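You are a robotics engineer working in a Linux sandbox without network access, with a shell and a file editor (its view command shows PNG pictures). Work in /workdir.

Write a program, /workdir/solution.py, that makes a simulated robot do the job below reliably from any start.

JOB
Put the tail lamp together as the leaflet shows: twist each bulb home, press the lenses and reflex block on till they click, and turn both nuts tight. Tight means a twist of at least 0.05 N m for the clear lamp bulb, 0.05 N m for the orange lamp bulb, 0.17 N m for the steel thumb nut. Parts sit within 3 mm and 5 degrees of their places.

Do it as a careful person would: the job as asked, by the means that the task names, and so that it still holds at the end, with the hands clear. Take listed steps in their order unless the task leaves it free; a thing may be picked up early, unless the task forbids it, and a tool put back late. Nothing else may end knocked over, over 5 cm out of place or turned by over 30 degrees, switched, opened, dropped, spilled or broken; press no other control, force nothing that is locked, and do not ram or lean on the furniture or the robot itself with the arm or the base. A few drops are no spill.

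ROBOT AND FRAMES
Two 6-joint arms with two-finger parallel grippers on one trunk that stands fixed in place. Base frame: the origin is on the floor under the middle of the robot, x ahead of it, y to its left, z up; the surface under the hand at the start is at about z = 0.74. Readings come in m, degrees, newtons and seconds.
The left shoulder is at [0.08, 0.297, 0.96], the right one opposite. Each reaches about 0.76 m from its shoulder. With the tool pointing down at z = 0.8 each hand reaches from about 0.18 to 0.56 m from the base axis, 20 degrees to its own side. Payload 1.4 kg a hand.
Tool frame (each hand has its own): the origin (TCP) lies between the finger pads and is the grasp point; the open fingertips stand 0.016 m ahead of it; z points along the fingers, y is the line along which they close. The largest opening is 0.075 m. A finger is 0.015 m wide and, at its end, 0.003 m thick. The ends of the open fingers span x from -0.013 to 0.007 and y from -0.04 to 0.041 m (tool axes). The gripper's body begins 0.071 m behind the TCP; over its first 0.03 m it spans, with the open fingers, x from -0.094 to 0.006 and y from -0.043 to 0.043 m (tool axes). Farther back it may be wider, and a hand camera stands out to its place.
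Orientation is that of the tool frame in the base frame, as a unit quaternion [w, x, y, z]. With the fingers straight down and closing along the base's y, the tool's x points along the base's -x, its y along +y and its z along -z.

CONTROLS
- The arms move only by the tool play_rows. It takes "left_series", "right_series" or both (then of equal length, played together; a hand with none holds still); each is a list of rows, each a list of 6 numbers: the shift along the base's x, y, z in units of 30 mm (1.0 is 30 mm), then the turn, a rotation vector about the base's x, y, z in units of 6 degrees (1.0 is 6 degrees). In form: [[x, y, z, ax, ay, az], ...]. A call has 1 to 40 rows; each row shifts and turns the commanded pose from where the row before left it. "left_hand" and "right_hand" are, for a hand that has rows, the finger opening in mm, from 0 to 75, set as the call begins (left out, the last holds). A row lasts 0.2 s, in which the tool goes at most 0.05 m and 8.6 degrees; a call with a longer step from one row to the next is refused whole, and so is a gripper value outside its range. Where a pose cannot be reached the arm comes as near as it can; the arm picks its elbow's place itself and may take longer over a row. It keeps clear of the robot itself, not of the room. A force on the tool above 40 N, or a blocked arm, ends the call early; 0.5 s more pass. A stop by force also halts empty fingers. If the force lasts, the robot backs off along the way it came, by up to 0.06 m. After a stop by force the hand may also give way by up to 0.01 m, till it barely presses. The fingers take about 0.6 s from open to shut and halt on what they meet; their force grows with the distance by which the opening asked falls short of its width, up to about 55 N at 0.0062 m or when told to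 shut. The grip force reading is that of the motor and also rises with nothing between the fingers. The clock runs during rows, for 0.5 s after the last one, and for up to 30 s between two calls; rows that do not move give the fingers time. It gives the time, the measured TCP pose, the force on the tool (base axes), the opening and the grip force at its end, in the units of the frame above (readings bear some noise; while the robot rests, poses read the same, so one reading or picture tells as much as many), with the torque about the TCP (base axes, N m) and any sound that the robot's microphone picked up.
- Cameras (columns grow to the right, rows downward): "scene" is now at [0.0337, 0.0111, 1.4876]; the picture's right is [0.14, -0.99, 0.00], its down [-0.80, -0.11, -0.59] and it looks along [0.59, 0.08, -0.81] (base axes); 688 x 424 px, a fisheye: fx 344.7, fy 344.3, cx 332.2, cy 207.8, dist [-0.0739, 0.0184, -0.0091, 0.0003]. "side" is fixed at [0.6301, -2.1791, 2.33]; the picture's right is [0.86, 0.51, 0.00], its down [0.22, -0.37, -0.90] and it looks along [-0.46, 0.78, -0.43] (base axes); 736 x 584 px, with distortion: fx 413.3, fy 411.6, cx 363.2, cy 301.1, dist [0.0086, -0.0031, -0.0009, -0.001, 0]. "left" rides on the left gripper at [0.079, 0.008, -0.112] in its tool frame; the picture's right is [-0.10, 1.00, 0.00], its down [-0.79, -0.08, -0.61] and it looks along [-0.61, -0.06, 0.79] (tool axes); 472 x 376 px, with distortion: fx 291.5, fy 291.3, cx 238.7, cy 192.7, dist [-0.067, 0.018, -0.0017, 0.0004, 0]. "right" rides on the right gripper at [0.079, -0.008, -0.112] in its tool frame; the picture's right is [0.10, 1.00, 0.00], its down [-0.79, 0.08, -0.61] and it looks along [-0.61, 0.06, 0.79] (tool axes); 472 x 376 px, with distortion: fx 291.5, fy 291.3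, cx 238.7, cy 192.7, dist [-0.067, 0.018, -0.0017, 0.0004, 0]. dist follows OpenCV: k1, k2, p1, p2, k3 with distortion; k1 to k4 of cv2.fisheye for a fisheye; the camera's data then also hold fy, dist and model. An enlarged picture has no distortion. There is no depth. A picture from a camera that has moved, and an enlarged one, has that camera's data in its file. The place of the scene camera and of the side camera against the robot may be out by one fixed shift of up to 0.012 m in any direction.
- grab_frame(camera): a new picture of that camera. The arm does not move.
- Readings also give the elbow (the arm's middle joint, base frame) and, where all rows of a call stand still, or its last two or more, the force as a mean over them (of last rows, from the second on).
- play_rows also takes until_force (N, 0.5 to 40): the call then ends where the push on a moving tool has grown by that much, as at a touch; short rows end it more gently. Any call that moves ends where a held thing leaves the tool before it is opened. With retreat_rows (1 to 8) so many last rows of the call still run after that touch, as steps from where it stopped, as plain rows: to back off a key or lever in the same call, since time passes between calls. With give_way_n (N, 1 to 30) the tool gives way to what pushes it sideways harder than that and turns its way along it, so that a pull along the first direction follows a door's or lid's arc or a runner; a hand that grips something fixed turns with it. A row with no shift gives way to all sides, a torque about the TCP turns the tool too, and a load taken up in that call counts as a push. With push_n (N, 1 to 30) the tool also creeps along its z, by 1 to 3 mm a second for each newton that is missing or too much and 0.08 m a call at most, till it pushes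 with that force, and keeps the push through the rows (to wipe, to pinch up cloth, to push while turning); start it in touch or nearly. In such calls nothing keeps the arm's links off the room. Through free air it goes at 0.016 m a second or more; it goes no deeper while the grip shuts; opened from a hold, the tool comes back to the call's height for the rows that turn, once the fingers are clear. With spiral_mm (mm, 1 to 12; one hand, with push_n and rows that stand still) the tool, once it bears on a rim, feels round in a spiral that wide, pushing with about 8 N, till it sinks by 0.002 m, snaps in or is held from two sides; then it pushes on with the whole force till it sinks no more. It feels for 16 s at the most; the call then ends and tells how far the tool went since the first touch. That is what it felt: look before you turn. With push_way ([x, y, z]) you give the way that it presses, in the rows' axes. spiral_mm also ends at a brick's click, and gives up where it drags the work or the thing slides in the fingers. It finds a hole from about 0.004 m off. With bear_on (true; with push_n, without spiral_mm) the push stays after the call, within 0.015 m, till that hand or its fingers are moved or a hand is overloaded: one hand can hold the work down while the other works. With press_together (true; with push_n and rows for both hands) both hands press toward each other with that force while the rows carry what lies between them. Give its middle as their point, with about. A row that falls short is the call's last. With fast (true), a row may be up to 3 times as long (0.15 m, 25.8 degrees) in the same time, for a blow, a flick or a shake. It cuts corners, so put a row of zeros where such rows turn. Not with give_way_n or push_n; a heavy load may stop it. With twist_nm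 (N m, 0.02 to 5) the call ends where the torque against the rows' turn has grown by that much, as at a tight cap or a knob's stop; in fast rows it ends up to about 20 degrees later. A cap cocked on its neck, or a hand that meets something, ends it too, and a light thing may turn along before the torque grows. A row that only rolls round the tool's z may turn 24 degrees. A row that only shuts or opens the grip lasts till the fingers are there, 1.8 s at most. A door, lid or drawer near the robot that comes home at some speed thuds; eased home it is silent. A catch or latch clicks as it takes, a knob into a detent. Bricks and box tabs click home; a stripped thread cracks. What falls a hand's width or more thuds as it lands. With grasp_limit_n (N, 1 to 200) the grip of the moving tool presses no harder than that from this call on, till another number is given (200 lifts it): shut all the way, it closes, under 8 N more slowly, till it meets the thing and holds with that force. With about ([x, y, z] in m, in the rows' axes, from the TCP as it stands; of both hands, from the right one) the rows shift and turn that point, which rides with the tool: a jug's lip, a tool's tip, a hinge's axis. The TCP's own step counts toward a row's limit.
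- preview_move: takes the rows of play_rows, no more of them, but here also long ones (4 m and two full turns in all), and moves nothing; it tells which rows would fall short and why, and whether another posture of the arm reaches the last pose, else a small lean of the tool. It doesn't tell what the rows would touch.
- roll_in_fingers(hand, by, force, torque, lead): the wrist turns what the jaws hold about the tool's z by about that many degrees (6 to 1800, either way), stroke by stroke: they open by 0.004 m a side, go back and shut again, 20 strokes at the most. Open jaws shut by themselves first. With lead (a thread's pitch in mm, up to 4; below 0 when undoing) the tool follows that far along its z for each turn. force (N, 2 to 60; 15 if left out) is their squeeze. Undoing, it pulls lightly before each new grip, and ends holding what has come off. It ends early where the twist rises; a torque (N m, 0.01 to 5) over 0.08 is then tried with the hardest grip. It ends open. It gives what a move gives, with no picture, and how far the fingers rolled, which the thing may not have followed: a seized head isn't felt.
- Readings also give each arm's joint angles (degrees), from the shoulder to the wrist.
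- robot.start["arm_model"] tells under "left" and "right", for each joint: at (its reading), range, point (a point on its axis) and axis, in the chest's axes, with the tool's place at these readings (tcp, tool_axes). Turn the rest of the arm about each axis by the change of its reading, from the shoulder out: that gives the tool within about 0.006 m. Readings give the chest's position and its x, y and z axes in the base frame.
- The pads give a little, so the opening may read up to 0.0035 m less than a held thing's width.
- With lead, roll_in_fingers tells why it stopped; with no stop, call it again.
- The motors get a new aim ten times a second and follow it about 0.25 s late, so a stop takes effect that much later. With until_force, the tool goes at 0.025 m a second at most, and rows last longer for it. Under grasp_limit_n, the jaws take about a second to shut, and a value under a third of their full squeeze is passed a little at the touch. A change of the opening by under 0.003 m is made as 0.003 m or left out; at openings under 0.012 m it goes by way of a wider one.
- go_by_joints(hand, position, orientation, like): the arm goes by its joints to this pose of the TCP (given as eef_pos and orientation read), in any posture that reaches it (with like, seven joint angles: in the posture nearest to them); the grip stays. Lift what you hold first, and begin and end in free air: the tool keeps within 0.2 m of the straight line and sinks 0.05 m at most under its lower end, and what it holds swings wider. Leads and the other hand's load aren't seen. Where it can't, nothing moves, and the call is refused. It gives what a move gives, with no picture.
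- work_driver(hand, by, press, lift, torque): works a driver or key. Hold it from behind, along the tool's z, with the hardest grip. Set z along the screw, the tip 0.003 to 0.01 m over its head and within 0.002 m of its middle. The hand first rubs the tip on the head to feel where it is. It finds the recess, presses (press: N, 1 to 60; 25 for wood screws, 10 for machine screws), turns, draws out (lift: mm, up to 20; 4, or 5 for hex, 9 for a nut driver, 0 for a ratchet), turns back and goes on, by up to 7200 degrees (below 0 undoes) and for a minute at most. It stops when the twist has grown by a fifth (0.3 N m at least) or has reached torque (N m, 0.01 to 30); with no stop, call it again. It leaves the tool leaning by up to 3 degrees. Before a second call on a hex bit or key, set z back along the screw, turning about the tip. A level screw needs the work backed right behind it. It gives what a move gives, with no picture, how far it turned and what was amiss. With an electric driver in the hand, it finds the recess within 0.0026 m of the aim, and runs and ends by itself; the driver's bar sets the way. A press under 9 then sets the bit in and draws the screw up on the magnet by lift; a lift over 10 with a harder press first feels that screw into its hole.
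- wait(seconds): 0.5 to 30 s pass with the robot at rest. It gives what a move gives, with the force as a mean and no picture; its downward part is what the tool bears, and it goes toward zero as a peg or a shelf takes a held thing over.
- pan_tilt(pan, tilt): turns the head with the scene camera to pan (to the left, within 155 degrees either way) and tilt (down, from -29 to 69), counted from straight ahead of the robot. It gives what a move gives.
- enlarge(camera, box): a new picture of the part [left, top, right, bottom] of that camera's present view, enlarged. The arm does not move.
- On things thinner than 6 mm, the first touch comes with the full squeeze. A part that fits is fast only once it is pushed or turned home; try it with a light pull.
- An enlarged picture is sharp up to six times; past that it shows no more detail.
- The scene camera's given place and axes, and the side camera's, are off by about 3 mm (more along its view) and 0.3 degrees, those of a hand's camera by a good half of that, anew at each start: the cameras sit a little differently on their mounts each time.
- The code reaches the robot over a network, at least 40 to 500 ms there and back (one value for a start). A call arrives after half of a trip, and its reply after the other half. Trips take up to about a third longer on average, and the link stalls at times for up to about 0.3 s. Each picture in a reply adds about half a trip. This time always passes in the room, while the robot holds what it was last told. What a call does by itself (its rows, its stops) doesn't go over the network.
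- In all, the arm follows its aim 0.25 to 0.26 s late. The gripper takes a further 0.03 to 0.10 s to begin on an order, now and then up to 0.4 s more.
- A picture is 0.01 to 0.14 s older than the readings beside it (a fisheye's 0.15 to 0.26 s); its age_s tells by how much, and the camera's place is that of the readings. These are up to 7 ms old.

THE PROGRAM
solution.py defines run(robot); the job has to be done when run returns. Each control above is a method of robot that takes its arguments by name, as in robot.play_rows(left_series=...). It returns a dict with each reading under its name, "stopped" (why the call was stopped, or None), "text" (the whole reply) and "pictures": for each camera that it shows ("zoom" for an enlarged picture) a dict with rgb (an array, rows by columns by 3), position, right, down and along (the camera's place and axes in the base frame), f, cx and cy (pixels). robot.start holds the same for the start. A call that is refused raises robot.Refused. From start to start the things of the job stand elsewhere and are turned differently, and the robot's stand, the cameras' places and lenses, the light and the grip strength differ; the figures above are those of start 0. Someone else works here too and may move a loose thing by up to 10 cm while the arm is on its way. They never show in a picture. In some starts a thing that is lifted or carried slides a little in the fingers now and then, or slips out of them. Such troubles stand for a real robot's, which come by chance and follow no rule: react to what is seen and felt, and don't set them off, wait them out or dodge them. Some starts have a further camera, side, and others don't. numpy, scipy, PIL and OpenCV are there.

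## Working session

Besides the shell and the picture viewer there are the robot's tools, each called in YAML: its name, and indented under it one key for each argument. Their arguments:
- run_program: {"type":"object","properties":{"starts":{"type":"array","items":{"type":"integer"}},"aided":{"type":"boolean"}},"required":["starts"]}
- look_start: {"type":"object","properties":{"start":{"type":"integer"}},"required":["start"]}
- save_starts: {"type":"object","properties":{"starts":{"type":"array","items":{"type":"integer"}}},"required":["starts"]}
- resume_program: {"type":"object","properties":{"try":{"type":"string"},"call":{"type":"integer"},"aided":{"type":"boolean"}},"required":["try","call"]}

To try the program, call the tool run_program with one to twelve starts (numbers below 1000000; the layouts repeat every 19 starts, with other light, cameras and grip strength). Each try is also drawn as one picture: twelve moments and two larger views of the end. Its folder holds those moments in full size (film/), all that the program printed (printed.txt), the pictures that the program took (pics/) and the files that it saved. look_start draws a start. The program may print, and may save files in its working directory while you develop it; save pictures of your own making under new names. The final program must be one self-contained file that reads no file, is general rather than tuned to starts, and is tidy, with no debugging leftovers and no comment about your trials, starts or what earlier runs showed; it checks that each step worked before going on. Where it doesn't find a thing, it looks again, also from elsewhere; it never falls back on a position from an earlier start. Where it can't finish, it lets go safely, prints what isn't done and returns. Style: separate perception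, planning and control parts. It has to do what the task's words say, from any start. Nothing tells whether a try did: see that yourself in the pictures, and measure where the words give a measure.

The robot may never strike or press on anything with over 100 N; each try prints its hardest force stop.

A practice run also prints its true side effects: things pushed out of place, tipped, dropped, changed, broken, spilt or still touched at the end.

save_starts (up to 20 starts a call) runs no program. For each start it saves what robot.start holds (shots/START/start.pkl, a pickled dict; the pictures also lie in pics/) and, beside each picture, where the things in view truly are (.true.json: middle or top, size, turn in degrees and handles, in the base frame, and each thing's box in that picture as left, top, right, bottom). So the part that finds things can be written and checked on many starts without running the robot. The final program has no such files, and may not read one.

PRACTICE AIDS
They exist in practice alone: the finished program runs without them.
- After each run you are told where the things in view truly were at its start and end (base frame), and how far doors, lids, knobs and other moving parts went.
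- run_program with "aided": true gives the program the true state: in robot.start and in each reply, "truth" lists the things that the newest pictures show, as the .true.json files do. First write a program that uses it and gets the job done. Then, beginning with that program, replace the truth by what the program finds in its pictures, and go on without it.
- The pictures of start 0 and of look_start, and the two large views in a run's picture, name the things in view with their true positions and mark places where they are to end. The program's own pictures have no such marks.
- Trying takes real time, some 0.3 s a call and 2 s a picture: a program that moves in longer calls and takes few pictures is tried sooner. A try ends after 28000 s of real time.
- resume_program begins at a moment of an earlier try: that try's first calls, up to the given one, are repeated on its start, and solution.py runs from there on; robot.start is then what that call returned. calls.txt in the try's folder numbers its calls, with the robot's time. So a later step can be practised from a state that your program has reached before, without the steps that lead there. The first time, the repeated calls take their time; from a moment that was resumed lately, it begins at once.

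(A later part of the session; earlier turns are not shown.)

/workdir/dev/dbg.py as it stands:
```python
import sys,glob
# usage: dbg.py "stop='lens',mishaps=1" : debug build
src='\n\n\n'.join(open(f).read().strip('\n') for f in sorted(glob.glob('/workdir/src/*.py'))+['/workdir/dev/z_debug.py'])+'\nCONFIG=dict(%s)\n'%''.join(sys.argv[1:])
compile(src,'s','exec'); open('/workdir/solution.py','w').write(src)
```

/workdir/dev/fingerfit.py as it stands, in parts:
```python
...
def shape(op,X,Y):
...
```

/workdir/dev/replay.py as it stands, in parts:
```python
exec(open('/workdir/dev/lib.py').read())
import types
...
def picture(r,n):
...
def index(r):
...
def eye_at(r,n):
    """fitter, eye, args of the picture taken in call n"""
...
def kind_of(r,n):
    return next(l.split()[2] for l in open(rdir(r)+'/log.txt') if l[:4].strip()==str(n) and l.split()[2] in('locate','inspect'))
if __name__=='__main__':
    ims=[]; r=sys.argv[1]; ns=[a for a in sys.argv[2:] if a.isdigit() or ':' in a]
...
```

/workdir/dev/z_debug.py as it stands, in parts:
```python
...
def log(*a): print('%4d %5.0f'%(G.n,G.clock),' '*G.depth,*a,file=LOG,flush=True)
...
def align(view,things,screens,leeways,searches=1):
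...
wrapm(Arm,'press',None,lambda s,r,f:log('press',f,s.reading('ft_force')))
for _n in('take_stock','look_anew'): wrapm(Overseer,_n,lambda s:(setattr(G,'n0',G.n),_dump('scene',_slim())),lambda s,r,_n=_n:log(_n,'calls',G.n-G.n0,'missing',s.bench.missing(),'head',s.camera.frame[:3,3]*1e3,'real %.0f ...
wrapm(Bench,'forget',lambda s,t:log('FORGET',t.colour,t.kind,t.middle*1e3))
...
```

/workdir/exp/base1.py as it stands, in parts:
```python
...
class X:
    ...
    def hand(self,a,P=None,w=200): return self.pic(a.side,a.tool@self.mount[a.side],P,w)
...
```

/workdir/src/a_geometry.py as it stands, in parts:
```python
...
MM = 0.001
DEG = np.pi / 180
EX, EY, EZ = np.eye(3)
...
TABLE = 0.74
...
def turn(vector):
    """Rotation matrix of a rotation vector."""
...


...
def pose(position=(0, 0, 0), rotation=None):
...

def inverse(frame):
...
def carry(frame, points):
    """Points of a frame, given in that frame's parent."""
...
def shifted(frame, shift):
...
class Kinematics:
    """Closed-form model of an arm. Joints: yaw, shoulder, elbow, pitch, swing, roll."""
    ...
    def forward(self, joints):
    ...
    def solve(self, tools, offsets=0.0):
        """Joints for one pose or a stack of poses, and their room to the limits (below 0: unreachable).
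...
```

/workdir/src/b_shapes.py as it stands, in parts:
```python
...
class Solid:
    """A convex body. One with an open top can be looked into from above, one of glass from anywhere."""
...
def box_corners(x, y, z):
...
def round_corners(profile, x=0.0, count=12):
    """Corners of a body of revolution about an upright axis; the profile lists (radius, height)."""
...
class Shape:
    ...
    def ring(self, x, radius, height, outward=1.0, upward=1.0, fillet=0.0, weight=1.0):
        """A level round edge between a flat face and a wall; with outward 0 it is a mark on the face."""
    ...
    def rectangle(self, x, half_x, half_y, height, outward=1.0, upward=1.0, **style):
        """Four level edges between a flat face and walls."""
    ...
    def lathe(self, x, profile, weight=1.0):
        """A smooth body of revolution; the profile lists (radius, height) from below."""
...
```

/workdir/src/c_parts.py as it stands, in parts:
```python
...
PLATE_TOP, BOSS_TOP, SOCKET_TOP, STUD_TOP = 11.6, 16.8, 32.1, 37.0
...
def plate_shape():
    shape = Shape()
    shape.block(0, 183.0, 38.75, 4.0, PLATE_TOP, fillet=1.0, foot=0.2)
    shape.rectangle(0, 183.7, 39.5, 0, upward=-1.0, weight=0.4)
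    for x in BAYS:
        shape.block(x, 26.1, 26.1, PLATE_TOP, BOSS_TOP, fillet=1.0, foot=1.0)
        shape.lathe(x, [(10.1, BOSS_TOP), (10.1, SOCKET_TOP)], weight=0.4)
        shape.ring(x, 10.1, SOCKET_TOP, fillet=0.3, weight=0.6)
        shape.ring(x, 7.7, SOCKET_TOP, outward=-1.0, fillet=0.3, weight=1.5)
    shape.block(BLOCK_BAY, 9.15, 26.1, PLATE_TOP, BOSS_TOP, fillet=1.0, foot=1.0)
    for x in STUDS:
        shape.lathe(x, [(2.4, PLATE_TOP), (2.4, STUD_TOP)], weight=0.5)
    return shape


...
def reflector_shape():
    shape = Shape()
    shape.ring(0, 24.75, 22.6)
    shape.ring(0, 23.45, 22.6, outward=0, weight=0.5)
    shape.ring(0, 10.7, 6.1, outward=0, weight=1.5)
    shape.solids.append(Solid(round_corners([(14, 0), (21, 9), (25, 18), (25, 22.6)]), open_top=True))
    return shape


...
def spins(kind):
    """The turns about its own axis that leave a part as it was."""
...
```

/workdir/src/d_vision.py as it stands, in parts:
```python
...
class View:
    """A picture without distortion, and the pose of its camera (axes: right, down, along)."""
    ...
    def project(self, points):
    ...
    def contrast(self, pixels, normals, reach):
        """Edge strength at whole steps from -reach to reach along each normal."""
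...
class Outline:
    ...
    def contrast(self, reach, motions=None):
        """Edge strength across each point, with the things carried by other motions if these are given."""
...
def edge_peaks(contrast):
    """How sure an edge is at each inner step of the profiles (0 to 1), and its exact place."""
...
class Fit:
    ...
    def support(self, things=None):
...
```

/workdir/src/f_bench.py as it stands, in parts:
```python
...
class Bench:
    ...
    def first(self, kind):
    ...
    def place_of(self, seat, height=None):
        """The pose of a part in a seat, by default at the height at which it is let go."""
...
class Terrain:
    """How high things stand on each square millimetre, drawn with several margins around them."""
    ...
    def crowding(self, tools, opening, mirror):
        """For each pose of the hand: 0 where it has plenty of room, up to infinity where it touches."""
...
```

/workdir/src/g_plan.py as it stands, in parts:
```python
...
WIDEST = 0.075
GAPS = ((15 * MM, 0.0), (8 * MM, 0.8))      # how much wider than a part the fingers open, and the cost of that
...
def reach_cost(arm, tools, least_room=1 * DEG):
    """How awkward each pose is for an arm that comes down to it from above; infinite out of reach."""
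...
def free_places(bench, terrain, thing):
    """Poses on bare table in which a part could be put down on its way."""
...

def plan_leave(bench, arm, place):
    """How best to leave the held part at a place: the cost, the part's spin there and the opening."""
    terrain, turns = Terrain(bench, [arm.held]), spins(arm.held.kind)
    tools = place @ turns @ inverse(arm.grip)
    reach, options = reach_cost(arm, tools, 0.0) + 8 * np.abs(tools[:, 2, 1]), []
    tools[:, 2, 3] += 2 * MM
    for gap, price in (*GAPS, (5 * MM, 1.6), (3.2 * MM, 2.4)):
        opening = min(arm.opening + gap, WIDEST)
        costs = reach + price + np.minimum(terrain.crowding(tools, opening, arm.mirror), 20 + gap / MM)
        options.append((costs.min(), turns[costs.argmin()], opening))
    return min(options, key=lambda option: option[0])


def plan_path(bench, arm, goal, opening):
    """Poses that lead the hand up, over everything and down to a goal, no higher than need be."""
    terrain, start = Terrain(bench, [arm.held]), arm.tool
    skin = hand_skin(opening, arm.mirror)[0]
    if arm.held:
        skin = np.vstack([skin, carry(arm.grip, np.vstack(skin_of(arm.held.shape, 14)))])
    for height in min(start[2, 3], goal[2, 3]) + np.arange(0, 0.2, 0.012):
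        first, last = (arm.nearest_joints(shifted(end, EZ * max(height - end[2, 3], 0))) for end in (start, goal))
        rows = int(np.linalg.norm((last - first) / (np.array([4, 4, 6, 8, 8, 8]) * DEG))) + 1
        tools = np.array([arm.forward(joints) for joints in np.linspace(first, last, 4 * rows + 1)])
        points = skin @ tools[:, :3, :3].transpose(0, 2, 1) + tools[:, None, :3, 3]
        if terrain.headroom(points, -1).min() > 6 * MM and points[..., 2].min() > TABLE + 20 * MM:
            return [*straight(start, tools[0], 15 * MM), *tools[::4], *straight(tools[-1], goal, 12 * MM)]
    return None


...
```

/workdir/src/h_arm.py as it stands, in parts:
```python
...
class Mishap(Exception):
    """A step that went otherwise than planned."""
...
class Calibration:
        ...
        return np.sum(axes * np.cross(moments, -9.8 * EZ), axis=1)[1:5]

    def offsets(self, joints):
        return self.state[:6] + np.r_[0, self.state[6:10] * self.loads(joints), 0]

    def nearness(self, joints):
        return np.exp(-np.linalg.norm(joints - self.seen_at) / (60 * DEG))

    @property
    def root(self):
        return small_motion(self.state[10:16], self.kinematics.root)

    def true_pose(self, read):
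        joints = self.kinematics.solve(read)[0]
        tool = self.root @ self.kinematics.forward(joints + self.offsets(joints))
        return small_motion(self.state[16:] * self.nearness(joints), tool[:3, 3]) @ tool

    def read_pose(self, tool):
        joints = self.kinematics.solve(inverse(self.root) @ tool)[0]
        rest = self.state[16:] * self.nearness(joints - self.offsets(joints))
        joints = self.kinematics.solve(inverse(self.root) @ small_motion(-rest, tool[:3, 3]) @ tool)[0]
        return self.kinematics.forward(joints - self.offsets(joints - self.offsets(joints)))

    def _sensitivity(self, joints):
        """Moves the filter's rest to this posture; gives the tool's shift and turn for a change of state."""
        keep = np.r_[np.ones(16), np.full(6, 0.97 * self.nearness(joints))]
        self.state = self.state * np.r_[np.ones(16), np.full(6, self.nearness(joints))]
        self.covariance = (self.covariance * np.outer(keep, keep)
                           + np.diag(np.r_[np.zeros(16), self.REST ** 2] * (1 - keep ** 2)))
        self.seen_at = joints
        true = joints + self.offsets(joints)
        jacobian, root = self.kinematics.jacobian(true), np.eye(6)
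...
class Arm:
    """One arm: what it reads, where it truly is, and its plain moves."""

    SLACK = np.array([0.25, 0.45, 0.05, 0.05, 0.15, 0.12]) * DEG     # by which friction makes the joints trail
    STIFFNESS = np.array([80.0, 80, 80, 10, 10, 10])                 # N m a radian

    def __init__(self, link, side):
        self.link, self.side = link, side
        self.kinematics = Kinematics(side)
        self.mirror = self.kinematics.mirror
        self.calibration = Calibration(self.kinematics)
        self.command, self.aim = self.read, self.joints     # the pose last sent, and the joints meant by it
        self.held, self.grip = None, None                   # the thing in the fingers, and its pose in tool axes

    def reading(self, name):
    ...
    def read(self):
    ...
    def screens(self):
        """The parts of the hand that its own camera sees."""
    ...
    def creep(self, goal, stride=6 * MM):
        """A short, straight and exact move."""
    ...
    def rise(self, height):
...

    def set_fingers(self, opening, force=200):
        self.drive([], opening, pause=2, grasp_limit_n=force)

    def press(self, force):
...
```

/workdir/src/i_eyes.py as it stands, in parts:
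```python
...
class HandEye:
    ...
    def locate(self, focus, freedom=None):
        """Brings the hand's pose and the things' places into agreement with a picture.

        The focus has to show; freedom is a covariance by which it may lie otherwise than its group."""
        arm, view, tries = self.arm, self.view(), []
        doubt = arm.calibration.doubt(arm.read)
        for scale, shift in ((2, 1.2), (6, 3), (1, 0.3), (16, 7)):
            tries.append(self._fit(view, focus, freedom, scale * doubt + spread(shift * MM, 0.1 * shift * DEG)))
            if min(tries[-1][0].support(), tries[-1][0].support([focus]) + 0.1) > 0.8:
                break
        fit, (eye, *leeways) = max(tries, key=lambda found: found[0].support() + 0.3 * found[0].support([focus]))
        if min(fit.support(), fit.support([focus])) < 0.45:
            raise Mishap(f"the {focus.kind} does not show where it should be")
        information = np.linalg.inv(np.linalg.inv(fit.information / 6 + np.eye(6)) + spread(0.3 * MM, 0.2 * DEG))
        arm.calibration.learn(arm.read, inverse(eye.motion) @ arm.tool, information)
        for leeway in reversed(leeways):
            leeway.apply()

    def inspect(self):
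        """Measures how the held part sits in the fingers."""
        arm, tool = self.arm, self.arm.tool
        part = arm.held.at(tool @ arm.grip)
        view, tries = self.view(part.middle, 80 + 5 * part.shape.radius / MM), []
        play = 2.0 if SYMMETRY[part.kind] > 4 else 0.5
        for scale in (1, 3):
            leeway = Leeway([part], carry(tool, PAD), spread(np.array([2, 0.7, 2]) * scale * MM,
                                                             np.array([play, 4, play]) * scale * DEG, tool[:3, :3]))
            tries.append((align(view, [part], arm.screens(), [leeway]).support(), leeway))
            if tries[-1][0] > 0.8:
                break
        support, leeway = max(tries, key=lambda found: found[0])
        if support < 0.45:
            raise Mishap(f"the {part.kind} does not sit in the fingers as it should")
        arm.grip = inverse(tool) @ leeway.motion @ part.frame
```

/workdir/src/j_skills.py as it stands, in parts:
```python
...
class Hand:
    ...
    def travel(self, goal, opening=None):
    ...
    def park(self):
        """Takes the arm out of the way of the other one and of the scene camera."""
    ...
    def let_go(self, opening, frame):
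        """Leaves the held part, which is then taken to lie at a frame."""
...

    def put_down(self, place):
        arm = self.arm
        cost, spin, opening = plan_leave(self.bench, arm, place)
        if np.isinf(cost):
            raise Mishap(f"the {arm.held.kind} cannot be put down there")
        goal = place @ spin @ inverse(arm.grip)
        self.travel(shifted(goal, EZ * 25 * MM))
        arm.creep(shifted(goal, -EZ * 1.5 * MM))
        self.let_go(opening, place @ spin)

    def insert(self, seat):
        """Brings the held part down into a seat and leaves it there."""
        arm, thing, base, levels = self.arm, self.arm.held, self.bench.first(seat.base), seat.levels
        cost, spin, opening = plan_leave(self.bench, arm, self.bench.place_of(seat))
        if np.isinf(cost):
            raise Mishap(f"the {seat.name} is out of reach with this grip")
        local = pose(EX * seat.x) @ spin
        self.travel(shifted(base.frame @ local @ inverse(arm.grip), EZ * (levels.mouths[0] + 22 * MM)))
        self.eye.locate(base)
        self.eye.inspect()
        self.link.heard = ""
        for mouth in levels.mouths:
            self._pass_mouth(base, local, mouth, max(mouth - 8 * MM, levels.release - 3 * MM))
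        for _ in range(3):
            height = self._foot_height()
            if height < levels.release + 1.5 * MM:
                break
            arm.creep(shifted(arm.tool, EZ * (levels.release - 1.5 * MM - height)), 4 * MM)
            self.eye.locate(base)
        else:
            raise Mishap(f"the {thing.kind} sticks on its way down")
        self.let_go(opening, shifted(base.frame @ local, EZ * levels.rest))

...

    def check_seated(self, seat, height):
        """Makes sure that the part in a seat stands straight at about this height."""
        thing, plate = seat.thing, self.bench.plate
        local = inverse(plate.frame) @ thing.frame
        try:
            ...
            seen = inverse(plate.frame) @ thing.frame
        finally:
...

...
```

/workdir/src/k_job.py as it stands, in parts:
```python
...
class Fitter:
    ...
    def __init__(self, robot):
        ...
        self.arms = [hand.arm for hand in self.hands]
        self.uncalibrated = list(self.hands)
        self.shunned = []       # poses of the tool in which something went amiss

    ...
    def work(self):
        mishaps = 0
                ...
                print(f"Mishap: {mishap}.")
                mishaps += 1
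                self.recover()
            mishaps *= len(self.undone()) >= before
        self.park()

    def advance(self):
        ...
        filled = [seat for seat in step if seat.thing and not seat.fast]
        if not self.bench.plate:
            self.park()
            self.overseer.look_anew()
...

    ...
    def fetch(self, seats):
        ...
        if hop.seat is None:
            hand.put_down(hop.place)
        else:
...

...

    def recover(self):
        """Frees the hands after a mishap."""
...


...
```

View /workdir/view/a.png

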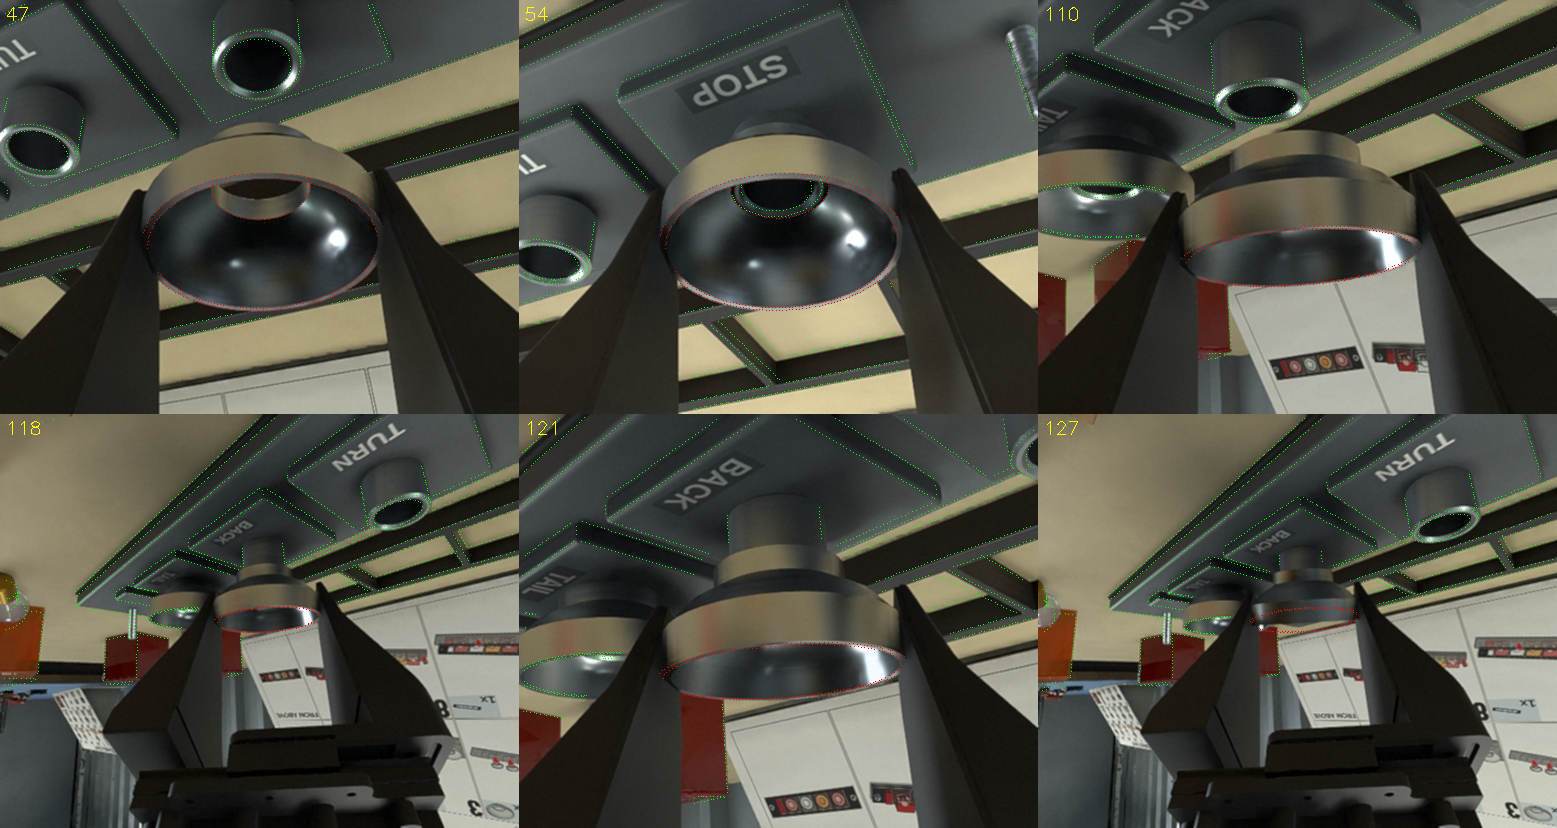

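```bash
cd /workdir && cat > dev/t.py <<'E'
exec(open('/workdir/dev/replay.py').read().split("if __name__")[0])
V=[]
for n,m in ((47,47),(79,79),(76,79),(44,47),(107,110),(110,110),(121,110)):
    f,e,a,k=eye_at('024:20',m); e.inspect(); V.append((View(picture('024:20',n),e.mount),e.arm.grip))
rs=np.arange(9,26,.15); zs=np.arange(-2,19,.15); S=np.zeros((len(V),len(zs),len(rs)))
for i,(v,g) in enumerate(V):
    eye=carry(inverse(g),v.eye); a0=np.arctan2(eye[1],eye[0]); a=a0+np.linspace(-1.3,1.3,40)
    for j,z in enumerate(zs):
        P=np.stack([np.outer(rs,np.cos(a)),np.outer(rs,np.sin(a)),np.full((len(rs),40),z)],-1)*MM; px=v.project(carry(g,P))[0]; t=np.gradient(px,axis=1); nrm=t[...,::-1]*[1,-1]/np.linalg.norm(t,axis=-1,keepdims=True)
        c=v.contrast(px.reshape(-1,2),nrm.reshape(-1,2),8); su,pl=edge_peaks(c); S[i,j]=(su*np.exp(-pl**2/2/.8**2)).max(1).reshape(len(rs),40).mean(1)
for sel in ([0,1,2,3],[4,5,6]):
    M=S[sel].mean(0); pk=(M==ndimage.maximum_filter(M,9))&(M>.25)
    print(sorted([(round(float(M[j,i]),2),round(float(rs[i]),2),round(float(zs[j]),2)) for j,i in zip(*np.nonzero(pk))])[::-1][:9])
v=V[5][0]; cv2.imwrite('view/a.png',cv2.resize(v.rgb[100:280,110:370,::-1][::-1,::-1],None,fx=3,fy=3,interpolation=cv2.INTER_CUBIC))
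E
python dev/t.py
```

```text
[(0.8, 24.9, 13.6), (0.66, 13.8, -0.65), (0.46, 20.55, 18.85), (0.45, 19.05, 18.85), (0.45, 19.05, 17.65), (0.45, 18.0, 17.95), (0.45, 16.65, 15.55), (0.45, 13.8, 13.15), (0.44, 15.9, 14.95)]
[(0.79, 24.75, 13.6), (0.73, 14.25, -0.05), (0.71, 14.1, 4.9), (0.7, 13.35, -0.5), (0.5, 9.0, 2.65), (0.48, 9.0, 17.95), (0.47, 11.55, 18.7), (0.47, 10.2, 18.25), (0.45, 20.25, 8.65)]
```

View /workdir/view/a.png

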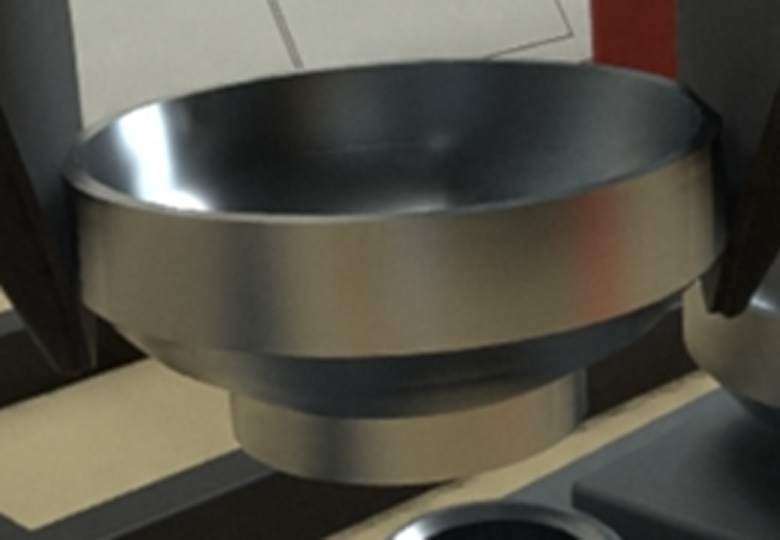

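```bash
cd /workdir && cat > dev/ed.py <<'E'
import glob
def sub(f,a,b,n=1):
    f=glob.glob('/workdir/src/%s*'%f)[0] if len(f)==1 else f
    s=open(f).read(); assert a in s,(f,a); open(f,'w').write(s.replace(a,b,n))
def span(f,a,b,new):
    f=glob.glob('/workdir/src/%s*'%f)[0] if len(f)==1 else f
    s=open(f).read(); i=s.index(a); j=s.index(b,i+1) if b else len(s); open(f,'w').write(s[:i]+new+s[j:])
E
python - <<'E'
exec(open('/workdir/dev/ed.py').read())
sub('c','''    shape.rectangle(0, 183.7, 39.5, 0, upward=-1.0, weight=0.4)
''','''    shape.rectangle(0, 183.7, 39.5, 0, upward=-1.0, weight=0.4)
    shape.solids = [Solid(box_corners((-183, 183), (-38.75, 38.75), (0, PLATE_TOP)))]
''')
sub('c','''    shape.solids.append(Solid(round_corners([(14, 0), (21, 9), (25, 18), (25, 22.6)]), open_top=True))
''','''    shape.ring(0, 24.75, 13.6, upward=-1.0)
    shape.ring(0, 13.85, 4.8, upward=-1.0, weight=0.5)
    shape.ring(0, 13.85, -0.35, upward=-1.0)
    shape.lathe(0, [(13.85, 0), (13.85, 4.8)])
    shape.solids.append(Solid(round_corners([(13.85, 4.8), (24.9, 13.6), (24.9, 22.6)], count=16), open_top=True))
''')
exec(open('/workdir/dev/lib.py').read())
np.set_printoptions(precision=2)
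last=None
for l in open('runs/024_start20/cal.txt'):
    w=l.split(); K=Kinematics('left' if w[1]=='l' else 'right'); v=np.array(w[4:22],float); aim,q=v[:6],v[6:12]; t=K.solve(pose(v[12:15],turn(v[15:18])))[0]
    if last is not None and int(w[0])>60 and np.abs(q-last[0]).max()<.2: print(w[0],w[1],'dq',(q-last[0])/DEG,'miss',(aim-q)/DEG,'doff',(t-q-last[1])/DEG)
    last=q,t-q
E
```

```text
67 r dq [ 0.26  3.13  1.11 -3.82 -0.11  0.03] miss [-0.08 -0.23  0.58 -0.69  0.   -0.16] doff [-0.24 -0.07 -0.14  0.25  0.13 -0.06]
69 r dq [ 0.17 -0.34  0.89 -1.09 -0.39  0.68] miss [-0.09 -0.22  0.32 -0.42  0.08  0.05] doff [-0.04  0.12 -0.11  0.1   0.03 -0.03]
71 r dq [ 0.09  2.18  1.61 -3.98  0.14  0.01] miss [-0.12  0.02 -0.09 -0.05 -0.1   0.1 ] doff [ 0.03 -0.2   0.16  0.02 -0.21  0.06]
73 r dq [-0.18  0.3   0.   -0.2  -0.19  0.05] miss [ 0.02 -0.07 -0.03 -0.12  0.1   0.02] doff [ 0.19 -0.03  0.04 -0.03  0.12  0.03]
81 r dq [-0.43  0.38  3.29 -3.41  0.7  -1.36] miss [ 0.03 -0.54  0.5  -0.36  0.03 -0.21] doff [ 0.12 -0.35  0.56 -0.45  0.05 -0.08]
83 r dq [ 0.   -0.21  1.39 -1.75 -0.12 -0.04] miss [-0.02  0.62  0.08 -0.54  0.15 -0.22] doff [-0.02  0.08 -0.19  0.17  0.12 -0.03]
86 r dq [ 0.14  0.23 -0.23 -0.   -0.03  0.02] miss [-0.14  1.46  1.15 -2.48  0.16 -0.23] doff [-0.12 -0.11  0.09 -0.06  0.04 -0.02]
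88 r dq [-0.    0.92  1.31 -2.35 -0.04  0.1 ] miss [-0.13  1.58  0.66 -2.02  0.19 -0.33] doff [ 0.02  0.16 -0.39  0.26 -0.11 -0.03]
91 r dq [-0.18 -3.35 -3.08  6.21  0.01 -0.18] miss [ 0.15  0.02 -0.53  0.68 -0.03  0.14] doff [ 0.29  0.23 -0.    0.01 -0.08  0.26]
98 l dq [-0.26  2.68  0.87 -2.93  0.05 -0.02] miss [ 0.12 -0.6   0.9  -0.77  0.15 -0.11] doff [ 0.3  -0.2  -0.19  0.54 -0.32  0.1 ]
100 l dq [-0.22 -0.22  1.19 -2.07  0.43 -0.03] miss [ 0.11 -0.7   1.21 -1.06  0.4  -0.08] doff [-0.05  0.    0.11  0.04  0.06  0.03]
102 l dq [ 0.31  2.31  1.3  -3.97  0.05 -0.03] miss [-0.1  -0.37  0.64 -0.43  0.26  0.01] doff [-0.23 -0.43  0.49 -0.13  0.14 -0.12]
104 l dq [-0.17  0.14  0.44 -0.59 -0.03 -0.06] miss [ 0.06 -0.23  0.35 -0.28  0.29  0.06] doff [ 0.13 -0.19  0.47 -0.36  0.06  0.07]
112 l dq [-0.96  0.44  0.33 -1.17  0.04 -0.26] miss [-0.05 -0.3   0.62 -0.48  0.34 -0.4 ] doff [ 0.18 -0.07 -0.   -0.02 -0.1   0.16]
114 l dq [ 0.27  0.75  0.27 -0.4   0.36 -0.32] miss [-0.19 -0.3   0.54 -0.53  0.27 -0.46] doff [-0.34  0.05 -0.1   0.05  0.26 -0.02]
116 l dq [ 0.05  0.26 -0.08  0.03 -0.09  0.02] miss [-0.09 -0.44  0.44 -0.5   0.26 -0.36] doff [ 0.02  0.07 -0.03  0.    0.03  0.05]
118 l dq [ 0.1   0.01 -0.16  0.04  0.   -0.02] miss [-0.09 -0.42  0.05 -0.01  0.2  -0.25] doff [-0.07  0.01 -0.1   0.04  0.03 -0.01]
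120 l dq [-0.11  0.26  0.18 -0.43  0.03  0.02] miss [ 0.04  0.34  0.27 -1.02  0.14 -0.24] doff [ 0.13 -0.04 -0.07  0.06 -0.12  0.02]
123 l dq [-0.08  0.11 -0.   -0.11  0.05 -0.06] miss [ 0.09  1.64  0.77 -2.85  0.08 -0.17] doff [ 0.11 -0.14  0.15 -0.14 -0.1   0.06]
125 l dq [-0.    0.8   0.14 -1.89 -0.1  -0.06] miss [ 0.08  2.24  1.12 -2.88  0.17 -0.1 ] doff [-0.01  0.02 -0.23  0.26 -0.04  0.  ]
127 l dq [-0.1   0.06  0.07 -0.23  0.09 -0.07] miss [ 0.17  3.12  1.33 -3.9   0.07 -0.03] doff [ 0.12 -0.03  0.01 -0.03 -0.12 -0.06]
```

```bash
cd /workdir && python - <<'E'
exec(open('/workdir/dev/ed.py').read())
span('g','def plan_leave','def plan_path','''def plan_leave(bench, arm, places):
    """How best to leave the held part at one of some places: the part's pose there and the opening, or None."""
    terrain, options = Terrain(bench, [arm.held]), []
    frames = (np.reshape(places, (-1, 1, 4, 4)) @ spins(arm.held.kind)).reshape(-1, 4, 4)
    tools = frames @ inverse(arm.grip)
    reach = (reach_cost(arm, tools, 0.0) + 8 * np.abs(tools[:, 2, 1])
             + 5 * np.linalg.norm(tools[:, :3, 3] - arm.tool[:3, 3], axis=1))
    best = np.argsort(reach)[:min(np.isfinite(reach).sum(), 150)]
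    if not len(best):
        return None
    tools[:, 2, 3] += 2 * MM
    for gap, price in (*GAPS, (5 * MM, 1.6), (3.2 * MM, 2.4)):
        opening = min(arm.opening + gap, WIDEST)
        costs = reach[best] + price + np.minimum(terrain.crowding(tools[best], opening, arm.mirror), 20 + gap / MM)
        options.append((costs.min(), frames[best[costs.argmin()]], opening))
    return min(options, key=lambda option: option[0])[1:]


''')
span('j','    def put_down','        self.travel(shifted(base.frame @ local @ inv','''    def put_down(self, places):
        arm = self.arm
        frame, opening = self._plan_leave(places)
        goal = frame @ inverse(arm.grip)
        self.travel(shifted(goal, EZ * 25 * MM))
        arm.creep(shifted(goal, -EZ * 1.5 * MM))
        self.let_go(opening, frame)

    def _plan_leave(self, places):
        plan = plan_leave(self.bench, self.arm, places)
        if plan is None:
            raise Mishap(f"the {self.arm.held.kind} cannot be brought to its place with this grip")
        return plan

    def insert(self, seat):
        """Brings the held part down into a seat and leaves it there."""
        arm, thing, base, levels = self.arm, self.arm.held, self.bench.first(seat.base), seat.levels
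        frame, opening = self._plan_leave([self.bench.place_of(seat)])
        local = shifted(inverse(base.frame) @ frame, -EZ * levels.release)
''')
sub('j','''    def check_seated(''','''    def withdraw(self):
        """Gets clear of the work after a mishap, and puts down what is held."""
        arm = self.arm
        if not arm.held and arm.squeezing:
            arm.set_fingers(arm.opening + 6 * MM)
        if arm.tool[2, 3] < TABLE + 0.1:
            arm.rise(40 * MM)
        if arm.held:
            self.put_down(free_places(self.bench, Terrain(self.bench, [arm.held]), arm.held))

    def check_seated(''')
sub('k','hand.put_down(hop.place)','hand.put_down([hop.place])')
span('k','    def recover','\n\ndef run','')
sub('k','''                mishaps += 1
                self.recover()
''','''                mishaps += 1
                self.troubled = [hand for hand in self.hands if not hand.parked]
''')
sub('k','''        if not self.bench.plate:
            self.park()''','''        if self.troubled:
            self.troubled.pop().withdraw()
        elif not self.bench.plate:
            self.park()''')
sub('k','self.uncalibrated = list(self.hands)','self.uncalibrated, self.troubled = list(self.hands), []')
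sub('h','''    def set_fingers(self, opening, force=200):
''','''    def set_fingers(self, opening, force=200):
        self.squeezing = opening == 0
''')
sub('h','''        self.command, self.aim = self.read, self.joints     # the pose last sent, and the joints meant by it
''','''        self.command = self.measured                        # the pose last sent
        self.aim = self.kinematics.solve(self.command)[0]   # the joints that were meant by it
        self.squeezing = False
''')
span('h','''    @property
    def read(self)''','''    @property
    def tool''','''    @property
    def measured(self):
        w, x, y, z = self.reading("orientation")
        return pose(self.reading("eef_pos"), Rotation.from_quat([x, y, z, w]).as_matrix())

    @property
    def joints(self):
        """The joints by the motors' readings, less the gears' backlash."""
        motors = self.kinematics.solve(self.measured)[0]
        return np.clip(self.aim, motors - self.BACKLASH, motors + self.BACKLASH)

    @property
    def read(self):
        return self.kinematics.forward(self.joints)

''')
sub('h','self.command, self.aim = self.read, self.joints','self.command, self.aim = self.measured, self.kinematics.solve(self.measured)[0]')
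sub('h','    STIFFNESS =','    BACKLASH = np.array([0.15, 0, 0, 0, 0, 0]) * DEG\n    STIFFNESS =')
sub('i','+ 0.1) > 0.8:','+ 0.1) > 0.75:')
sub('i','tries.append((align(view, [part], arm.screens(), [leeway]).support(), leeway))','tries.append((align(view, [part], arm.screens(), [leeway]).support() - 0.03 * scale, leeway))')
sub('i','if tries[-1][0] > 0.8:','if tries[-1][0] > 0.72:')
E
cat > dev/sum.sh <<'E'
#!/bin/bash
# usage: sum.sh NNN : short summary of runs
for d in /workdir/runs/$1*; do echo "== $(basename $d)"; python - $d <<'P'
import sys,re
out=[];cur=None
for l in open(sys.argv[1]+'/log.txt'):
    w=l.split()
    if len(w)<3 or not w[0].isdigit(): out.append('\n'+l.rstrip()); continue
    k=w[2]
    if k=='PICK': m=re.search(r'lean (\S+) > (\S+) (\S+)',l); out.append(' |%s %s%s %s>%s%s'%(w[0],w[3][0].upper(),w[5][:3],m[1],m[2],'t' if m[3][0]=='[' else 'k' if 'rack' in m[3] else ''))
    elif k=='_PASS_MOUTH': out.append(' m')
    elif k=='inspect' and l[11:15]=='    ': out.append('.')
    elif k=='TWIST': out.append(' tw')
    elif k=='DRAG': out.append(' |%s drag'%w[0])
    elif k=='stroke': out.append('T' if 'True' in l else '~')
    elif k=='press' and w[3]!='0': out.append('p')
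    elif k=='!!' and 'torque' not in l: out.append('(%s %s)'%(w[0] if 'snap' not in l else '',' '.join(w[3:]).replace('[]','').split(';')[0][:40].strip()))
    elif k=='MISHAP': out.append(' **%s %s**'%(w[0],' '.join(w[3:])[:60]))
    elif k=='FORGET': out.append(' F:%s'%w[4][:3])
    elif k in('take_stock','look_anew') and 'missing []' not in l: out.append(' miss'+','.join(re.findall(r"\('(\w+)'",l)))
    elif k=='END': out.append('\nEND %s t=%s undone %d %s'%(w[0],w[1],l.count("'")//2,l[l.rindex('real'):].strip()))
    elif k=='Traceback': out.append('\nTraceback')
s=''.join(out); s=re.sub(r'~{4,}',lambda m:'~%d'%len(m[0]),s); print(s.replace('( snap)','!'))
P
done
E
chmod +x dev/sum.sh; python dev/dbg.py "stop='rim',mishaps=4"
```

```text
(no output)
```

run_program:
  starts: [19,20,21,23]
  aided: true

```text
start 19: the program ran to its end; ended at 960 s after 724 calls; force stops 0; side effects: tl lens is still touched; picture: runs/025_start19/film.png
truly, at the start (base frame, m): lamp back plate middle [0.54, 0.065, 0.758], turned -90.0 degrees; lamp reflector middle [0.374, 0.387, 0.751], turned -94.0 degrees; lamp reflector middle [0.382, 0.281, 0.751], turned 2.0 degrees; lamp reflector middle [0.58, 0.351, 0.751], turned 130.0 degrees; lamp reflector middle [0.343, 0.119, 0.751], turned -39.0 degrees; lamp rim middle [0.659, 0.056, 0.746], turned -82.0 degrees; clear lamp bulb middle [0.438, -0.174, 0.751], turned -147.0 degrees; orange lamp bulb middle [0.38, 0.033, 0.751], turned -90.0 degrees; clear lamp bulb middle [0.69, 0.289, 0.751], turned 56.0 degrees; clear lamp bulb middle [0.452, 0.425, 0.751], turned 146.0 degrees; red lens middle [0.418, -0.258, 0.769], turned 64.0 degrees; orange lens middle [0.538, -0.288, 0.769], turned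 67.0 degrees; clear lens middle [0.522, -0.169, 0.769], turned 79.0 degrees; red lens middle [0.648, -0.198, 0.769], turned -168.0 degrees; red reflex block middle [0.389, -0.07, 0.753], turned -144.0 degrees; steel thumb nut middle [0.512, 0.292, 0.748], turned -28.0 degrees
truly, at the end (base frame, m): lamp back plate middle [0.535, 0.07, 0.758], turned -97.0 degrees; lamp reflector middle [0.549, 0.18, 0.769], turned -130.0 degrees; lamp reflector middle [0.541, 0.118, 0.769], turned -69.0 degrees; lamp reflector middle [0.533, 0.054, 0.769], turned 62.0 degrees; lamp reflector middle [0.524, -0.009, 0.769], turned -66.0 degrees; lamp rim middle [0.659, 0.056, 0.746], turned -82.0 degrees; clear lamp bulb middle [0.549, 0.181, 0.782], turned -4.0 degrees; orange lamp bulb middle [0.541, 0.118, 0.782], turned 0.0 degrees; clear lamp bulb middle [0.525, -0.009, 0.782], turned 168.0 degrees; clear lamp bulb middle [0.533, 0.054, 0.782], turned 152.0 degrees; red lens middle [0.525, -0.009, 0.781], turned 83.0 degrees; orange lens middle [0.538, -0.288, 0.769], turned 67.0 degrees; clear lens middle [0.534, 0.051, 0.83], turned 173.0 degrees; red lens middle [0.648, -0.198, 0.769], turned -168.0 degrees; red reflex block middle [0.389, -0.07, 0.753], turned -144.0 degrees; steel thumb nut middle [0.512, 0.292, 0.748], turned -28.0 degrees
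Mishap: the reflector does not show where it should be.
Mishap: the reflector does not go into its seat.
Mishap: the BACK bulb does not sit as it should.

start 20: the program ran to its end; ended at 1042 s after 818 calls; force stops 0; side effects: tl lens is still touched; picture: runs/025_start20/film.png
truly, at the start (base frame, m): lamp back plate middle [0.532, -0.021, 0.758], turned -90.0 degrees; lamp reflector middle [0.373, 0.093, 0.751], turned -57.0 degrees; lamp reflector middle [0.419, 0.292, 0.751], turned 114.0 degrees; lamp reflector middle [0.672, 0.253, 0.751], turned 114.0 degrees; lamp rim middle [0.638, 0.011, 0.746], turned -93.0 degrees; clear lamp bulb middle [0.451, -0.212, 0.751], turned 155.0 degrees; orange lamp bulb middle [0.371, -0.205, 0.751], turned -162.0 degrees; clear lamp bulb middle [0.376, 0.198, 0.751], turned -174.0 degrees; clear lamp bulb middle [0.503, 0.285, 0.751], turned -98.0 degrees; red lens middle [0.604, -0.344, 0.769], turned -19.0 degrees; orange lens middle [0.456, -0.29, 0.769], turned -86.0 degrees; clear lens middle [0.446, -0.416, 0.769], turned 56.0 degrees; red lens middle [0.659, -0.254, 0.769], turned 102.0 degrees; red reflex block middle [0.402, -0.092, 0.753], turned 118.0 degrees; steel thumb nut middle [0.538, 0.224, 0.748], turned -67.0 degrees; steel thumb nut middle [0.464, 0.231, 0.748], turned -175.0 degrees
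truly, at the end (base frame, m): lamp back plate middle [0.522, -0.018, 0.758], turned -95.0 degrees; lamp reflector middle [0.515, -0.097, 0.769], turned -38.0 degrees; lamp reflector middle [0.531, 0.094, 0.769], turned 90.0 degrees; lamp reflector middle [0.521, -0.034, 0.769], turned 69.0 degrees; lamp rim middle [0.638, 0.011, 0.746], turned -93.0 degrees; clear lamp bulb middle [0.515, -0.097, 0.782], turned 145.0 degrees; orange lamp bulb middle [0.526, 0.03, 0.782], turned 15.0 degrees; clear lamp bulb middle [0.521, -0.033, 0.782], turned 25.0 degrees; clear lamp bulb middle [0.531, 0.094, 0.782], turned 2.0 degrees; red lens middle [0.515, -0.097, 0.781], turned -5.0 degrees; orange lens middle [0.526, 0.03, 0.781], turned -95.0 degrees; clear lens middle [0.519, -0.031, 0.83], turned 84.0 degrees; red lens middle [0.659, -0.254, 0.769], turned 102.0 degrees; red reflex block middle [0.402, -0.092, 0.753], turned 118.0 degrees; steel thumb nut middle [0.538, 0.224, 0.748], turned -67.0 degrees; steel thumb nut middle [0.464, 0.231, 0.748], turned -175.0 degrees
Mishap: the reflector sticks on its way down.
Mishap: a pose is out of reach.
Mishap: the plate does not show where it should be.

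start 21: the program ran to its end; ended at 1306 s after 901 calls; force stops 0; side effects: tl lens is still touched; picture: runs/025_start21/film.png
truly, at the start (base frame, m): lamp back plate middle [0.545, -0.119, 0.758], turned -89.0 degrees; lamp reflector middle [0.657, 0.176, 0.751], turned 0.0 degrees; lamp reflector middle [0.389, 0.147, 0.751], turned 49.0 degrees; lamp reflector middle [0.58, 0.21, 0.751], turned 64.0 degrees; lamp reflector middle [0.44, 0.242, 0.751], turned 97.0 degrees; lamp rim middle [0.643, -0.134, 0.746], turned -90.0 degrees; clear lamp bulb middle [0.358, -0.284, 0.751], turned -131.0 degrees; orange lamp bulb middle [0.469, -0.085, 0.751], turned 128.0 degrees; clear lamp bulb middle [0.353, -0.066, 0.751], turned -142.0 degrees; clear lamp bulb middle [0.371, -0.15, 0.751], turned -65.0 degrees; red lens middle [0.504, -0.399, 0.769], turned -27.0 degrees; orange lens middle [0.445, -0.227, 0.769], turned -151.0 degrees; clear lens middle [0.41, -0.424, 0.769], turned 116.0 degrees; red lens middle [0.602, -0.416, 0.769], turned -174.0 degrees; red reflex block middle [0.438, -0.319, 0.753], turned 60.0 degrees; steel thumb nut middle [0.572, 0.322, 0.748], turned -30.0 degrees
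truly, at the end (base frame, m): lamp back plate middle [0.535, -0.115, 0.758], turned -93.0 degrees; lamp reflector middle [0.534, -0.131, 0.769], turned -47.0 degrees; lamp reflector middle [0.53, -0.195, 0.769], turned 7.0 degrees; lamp reflector middle [0.541, -0.003, 0.769], turned 73.0 degrees; lamp rim middle [0.643, -0.134, 0.746], turned -90.0 degrees; clear lamp bulb middle [0.534, -0.131, 0.782], turned 136.0 degrees; clear lamp bulb middle [0.541, -0.004, 0.782], turned 109.0 degrees; red lens middle [0.531, -0.195, 0.781], turned -3.0 degrees; orange lens middle [0.538, -0.068, 0.781], turned -93.0 degrees; clear lens middle [0.533, -0.132, 0.83], turned 177.0 degrees; red lens middle [0.602, -0.416, 0.769], turned -174.0 degrees; red reflex block middle [0.438, -0.319, 0.753], turned 60.0 degrees; steel thumb nut middle [0.572, 0.322, 0.748], turned -30.0 degrees; steel thumb nut middle [0.719, 0.236, 0.748], turned 179.0 degrees; leaflet middle [0.824, -0.013, 0.873], turned -96.0 degrees
Mishap: the TAIL bulb does not sit as it should.
Mishap: the lens does not go into its seat.
Mishap: the plate does not show where it should be.

start 23: the program ran to its end; ended at 404 s after 252 calls; force stops 0; side effects: none; picture: runs/025_start23/film.png
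truly, at the start (base frame, m): lamp back plate middle [0.536, 0.027, 0.758], turned -93.0 degrees; lamp reflector middle [0.389, 0.268, 0.751], turned 94.0 degrees; lamp reflector middle [0.539, 0.358, 0.751], turned -110.0 degrees; lamp reflector middle [0.407, 0.446, 0.751], turned 51.0 degrees; lamp reflector middle [0.631, 0.369, 0.751], turned -127.0 degrees; lamp rim middle [0.656, 0.047, 0.746], turned -93.0 degrees; clear lamp bulb middle [0.443, -0.043, 0.751], turned 88.0 degrees; orange lamp bulb middle [0.48, 0.077, 0.751], turned -12.0 degrees; clear lamp bulb middle [0.358, -0.163, 0.751], turned -137.0 degrees; clear lamp bulb middle [0.584, 0.27, 0.751], turned -86.0 degrees; red lens middle [0.522, -0.318, 0.769], turned 42.0 degrees; orange lens middle [0.447, -0.216, 0.769], turned 152.0 degrees; clear lens middle [0.417, -0.305, 0.769], turned -9.0 degrees; red lens middle [0.667, -0.356, 0.769], turned 104.0 degrees; red reflex block middle [0.556, -0.214, 0.753], turned 139.0 degrees; steel thumb nut middle [0.473, 0.459, 0.748], turned 40.0 degrees
truly, at the end (base frame, m): lamp back plate middle [0.537, 0.027, 0.758], turned -93.0 degrees; lamp reflector middle [0.539, 0.075, 0.769], turned 72.0 degrees; lamp reflector middle [0.536, 0.011, 0.769], turned -153.0 degrees; lamp reflector middle [0.542, 0.138, 0.769], turned 8.0 degrees; lamp reflector middle [0.532, -0.053, 0.769], turned 169.0 degrees; lamp rim middle [0.656, 0.047, 0.746], turned -93.0 degrees; clear lamp bulb middle [0.443, -0.043, 0.751], turned 88.0 degrees; orange lamp bulb middle [0.48, 0.077, 0.751], turned -12.0 degrees; clear lamp bulb middle [0.358, -0.163, 0.751], turned -137.0 degrees; clear lamp bulb middle [0.584, 0.27, 0.751], turned -86.0 degrees; red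 lens middle [0.522, -0.318, 0.769], turned 42.0 degrees; orange lens middle [0.447, -0.216, 0.769], turned 152.0 degrees; clear lens middle [0.417, -0.305, 0.769], turned -9.0 degrees; red lens middle [0.667, -0.356, 0.769], turned 104.0 degrees; red reflex block middle [0.556, -0.214, 0.753], turned 139.0 degrees; steel thumb nut middle [0.473, 0.459, 0.748], turned 40.0 degrees
Mishap: no part for the TURN bulb is in sight and in reach.
Mishap: no part for the TURN bulb is in sight and in reach.
Mishap: no part for the TURN bulb is in sight and in reach.
```

```bash
cd /workdir && dev/sum.sh 025
```

```text
== 025_start19
 |31 Lref 20>20 **33 the reflector does not show where it should be** F:ref |45 Lref 20>20 m. |82 Lref 20>20 m........ **204 the reflector does not go into its seat** |212 Rref 25>25 m.. |257 Lref 25>25 m. |294 Lref 30>30 m.. |344 Lbul 40>-40 m.. twT |404 Lbul 45>-35 m. twT |450 Lbul 40>-40 m.. **489 the BACK bulb does not sit as it should** twT |513 Lbul 50>-30 m... twT |582 Rlen 35>35 m. m.......p!p |713 Rlen 45>45 **724 the plate does not show where it should be**
END 724 t=959 undone 7 real 969 cpu 59
== 025_start20
 |31 Lref 20>20 m. |68 Rref 20>20 m. **102 the reflector sticks on its way down** F:len |118 Rref 20>20 m. |151 Lref 40>40 m.. |205 Lref 40>40 m...... |309 Rbul 0>0t |328 Lbul 40>-40 m. twT |377 Lbul 40>-40 m.... twT |457 Rbul -35>45 m.... twT |541 Lbul -35>45 m. twT(586 ["right hand out of reach, approached as) **586 a pose is out of reach** twT |606 Rlen 30>30 m. m.p!p |663 Rlen 35>35 **678 the plate does not show where it should be** |685 Rlen 40>40 m. m......p!p |802 Llen 45>45 **818 the plate does not show where it should be**
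END 818 t=1041 undone 6 real 1046 cpu 68
== 025_start21
 |31 Rref 25>25 m.... |114 Lref 30>30 m...... |208 Lref 40>40 m.... |286 Lref 45>45 m.. |323 Rbul 20>20t |342 Lbul -35>45 m. twT |395 Rbul 40>-40 m.. **436 the TAIL bulb does not sit as it should** twT |457 Lbul 40>-40 m.. twT |525 Rbul 10>10t |545 Rbul -30>50 m. twT |602 Rlen 15>15 m. m....p!p |678 Rlen -10>-10 m. m........ **801 the lens does not go into its seat** |809 Rlen 20>20 **820 the plate does not show where it should be** |827 Rlen 20>20 m. m.p!p |886 Rlen 40>40 **901 the plate does not show where it should be**
END 901 t=1305 undone 6 real 1315 cpu 72
== 025_start23
 |31 Lref 15>15 m. |64 Lref 20>20 m.... |138 Lref 25>25 m. |173 Lref 35>35 m. **213 no part for the TURN bulb is in sight and in reach** **226 no part for the TURN bulb is in sight and in reach** **239 no part for the TURN bulb is in sight and in reach** **252 no part for the TURN bulb is in sight and in reach**
END 252 t=398 undone 12 real 374 cpu 31
```

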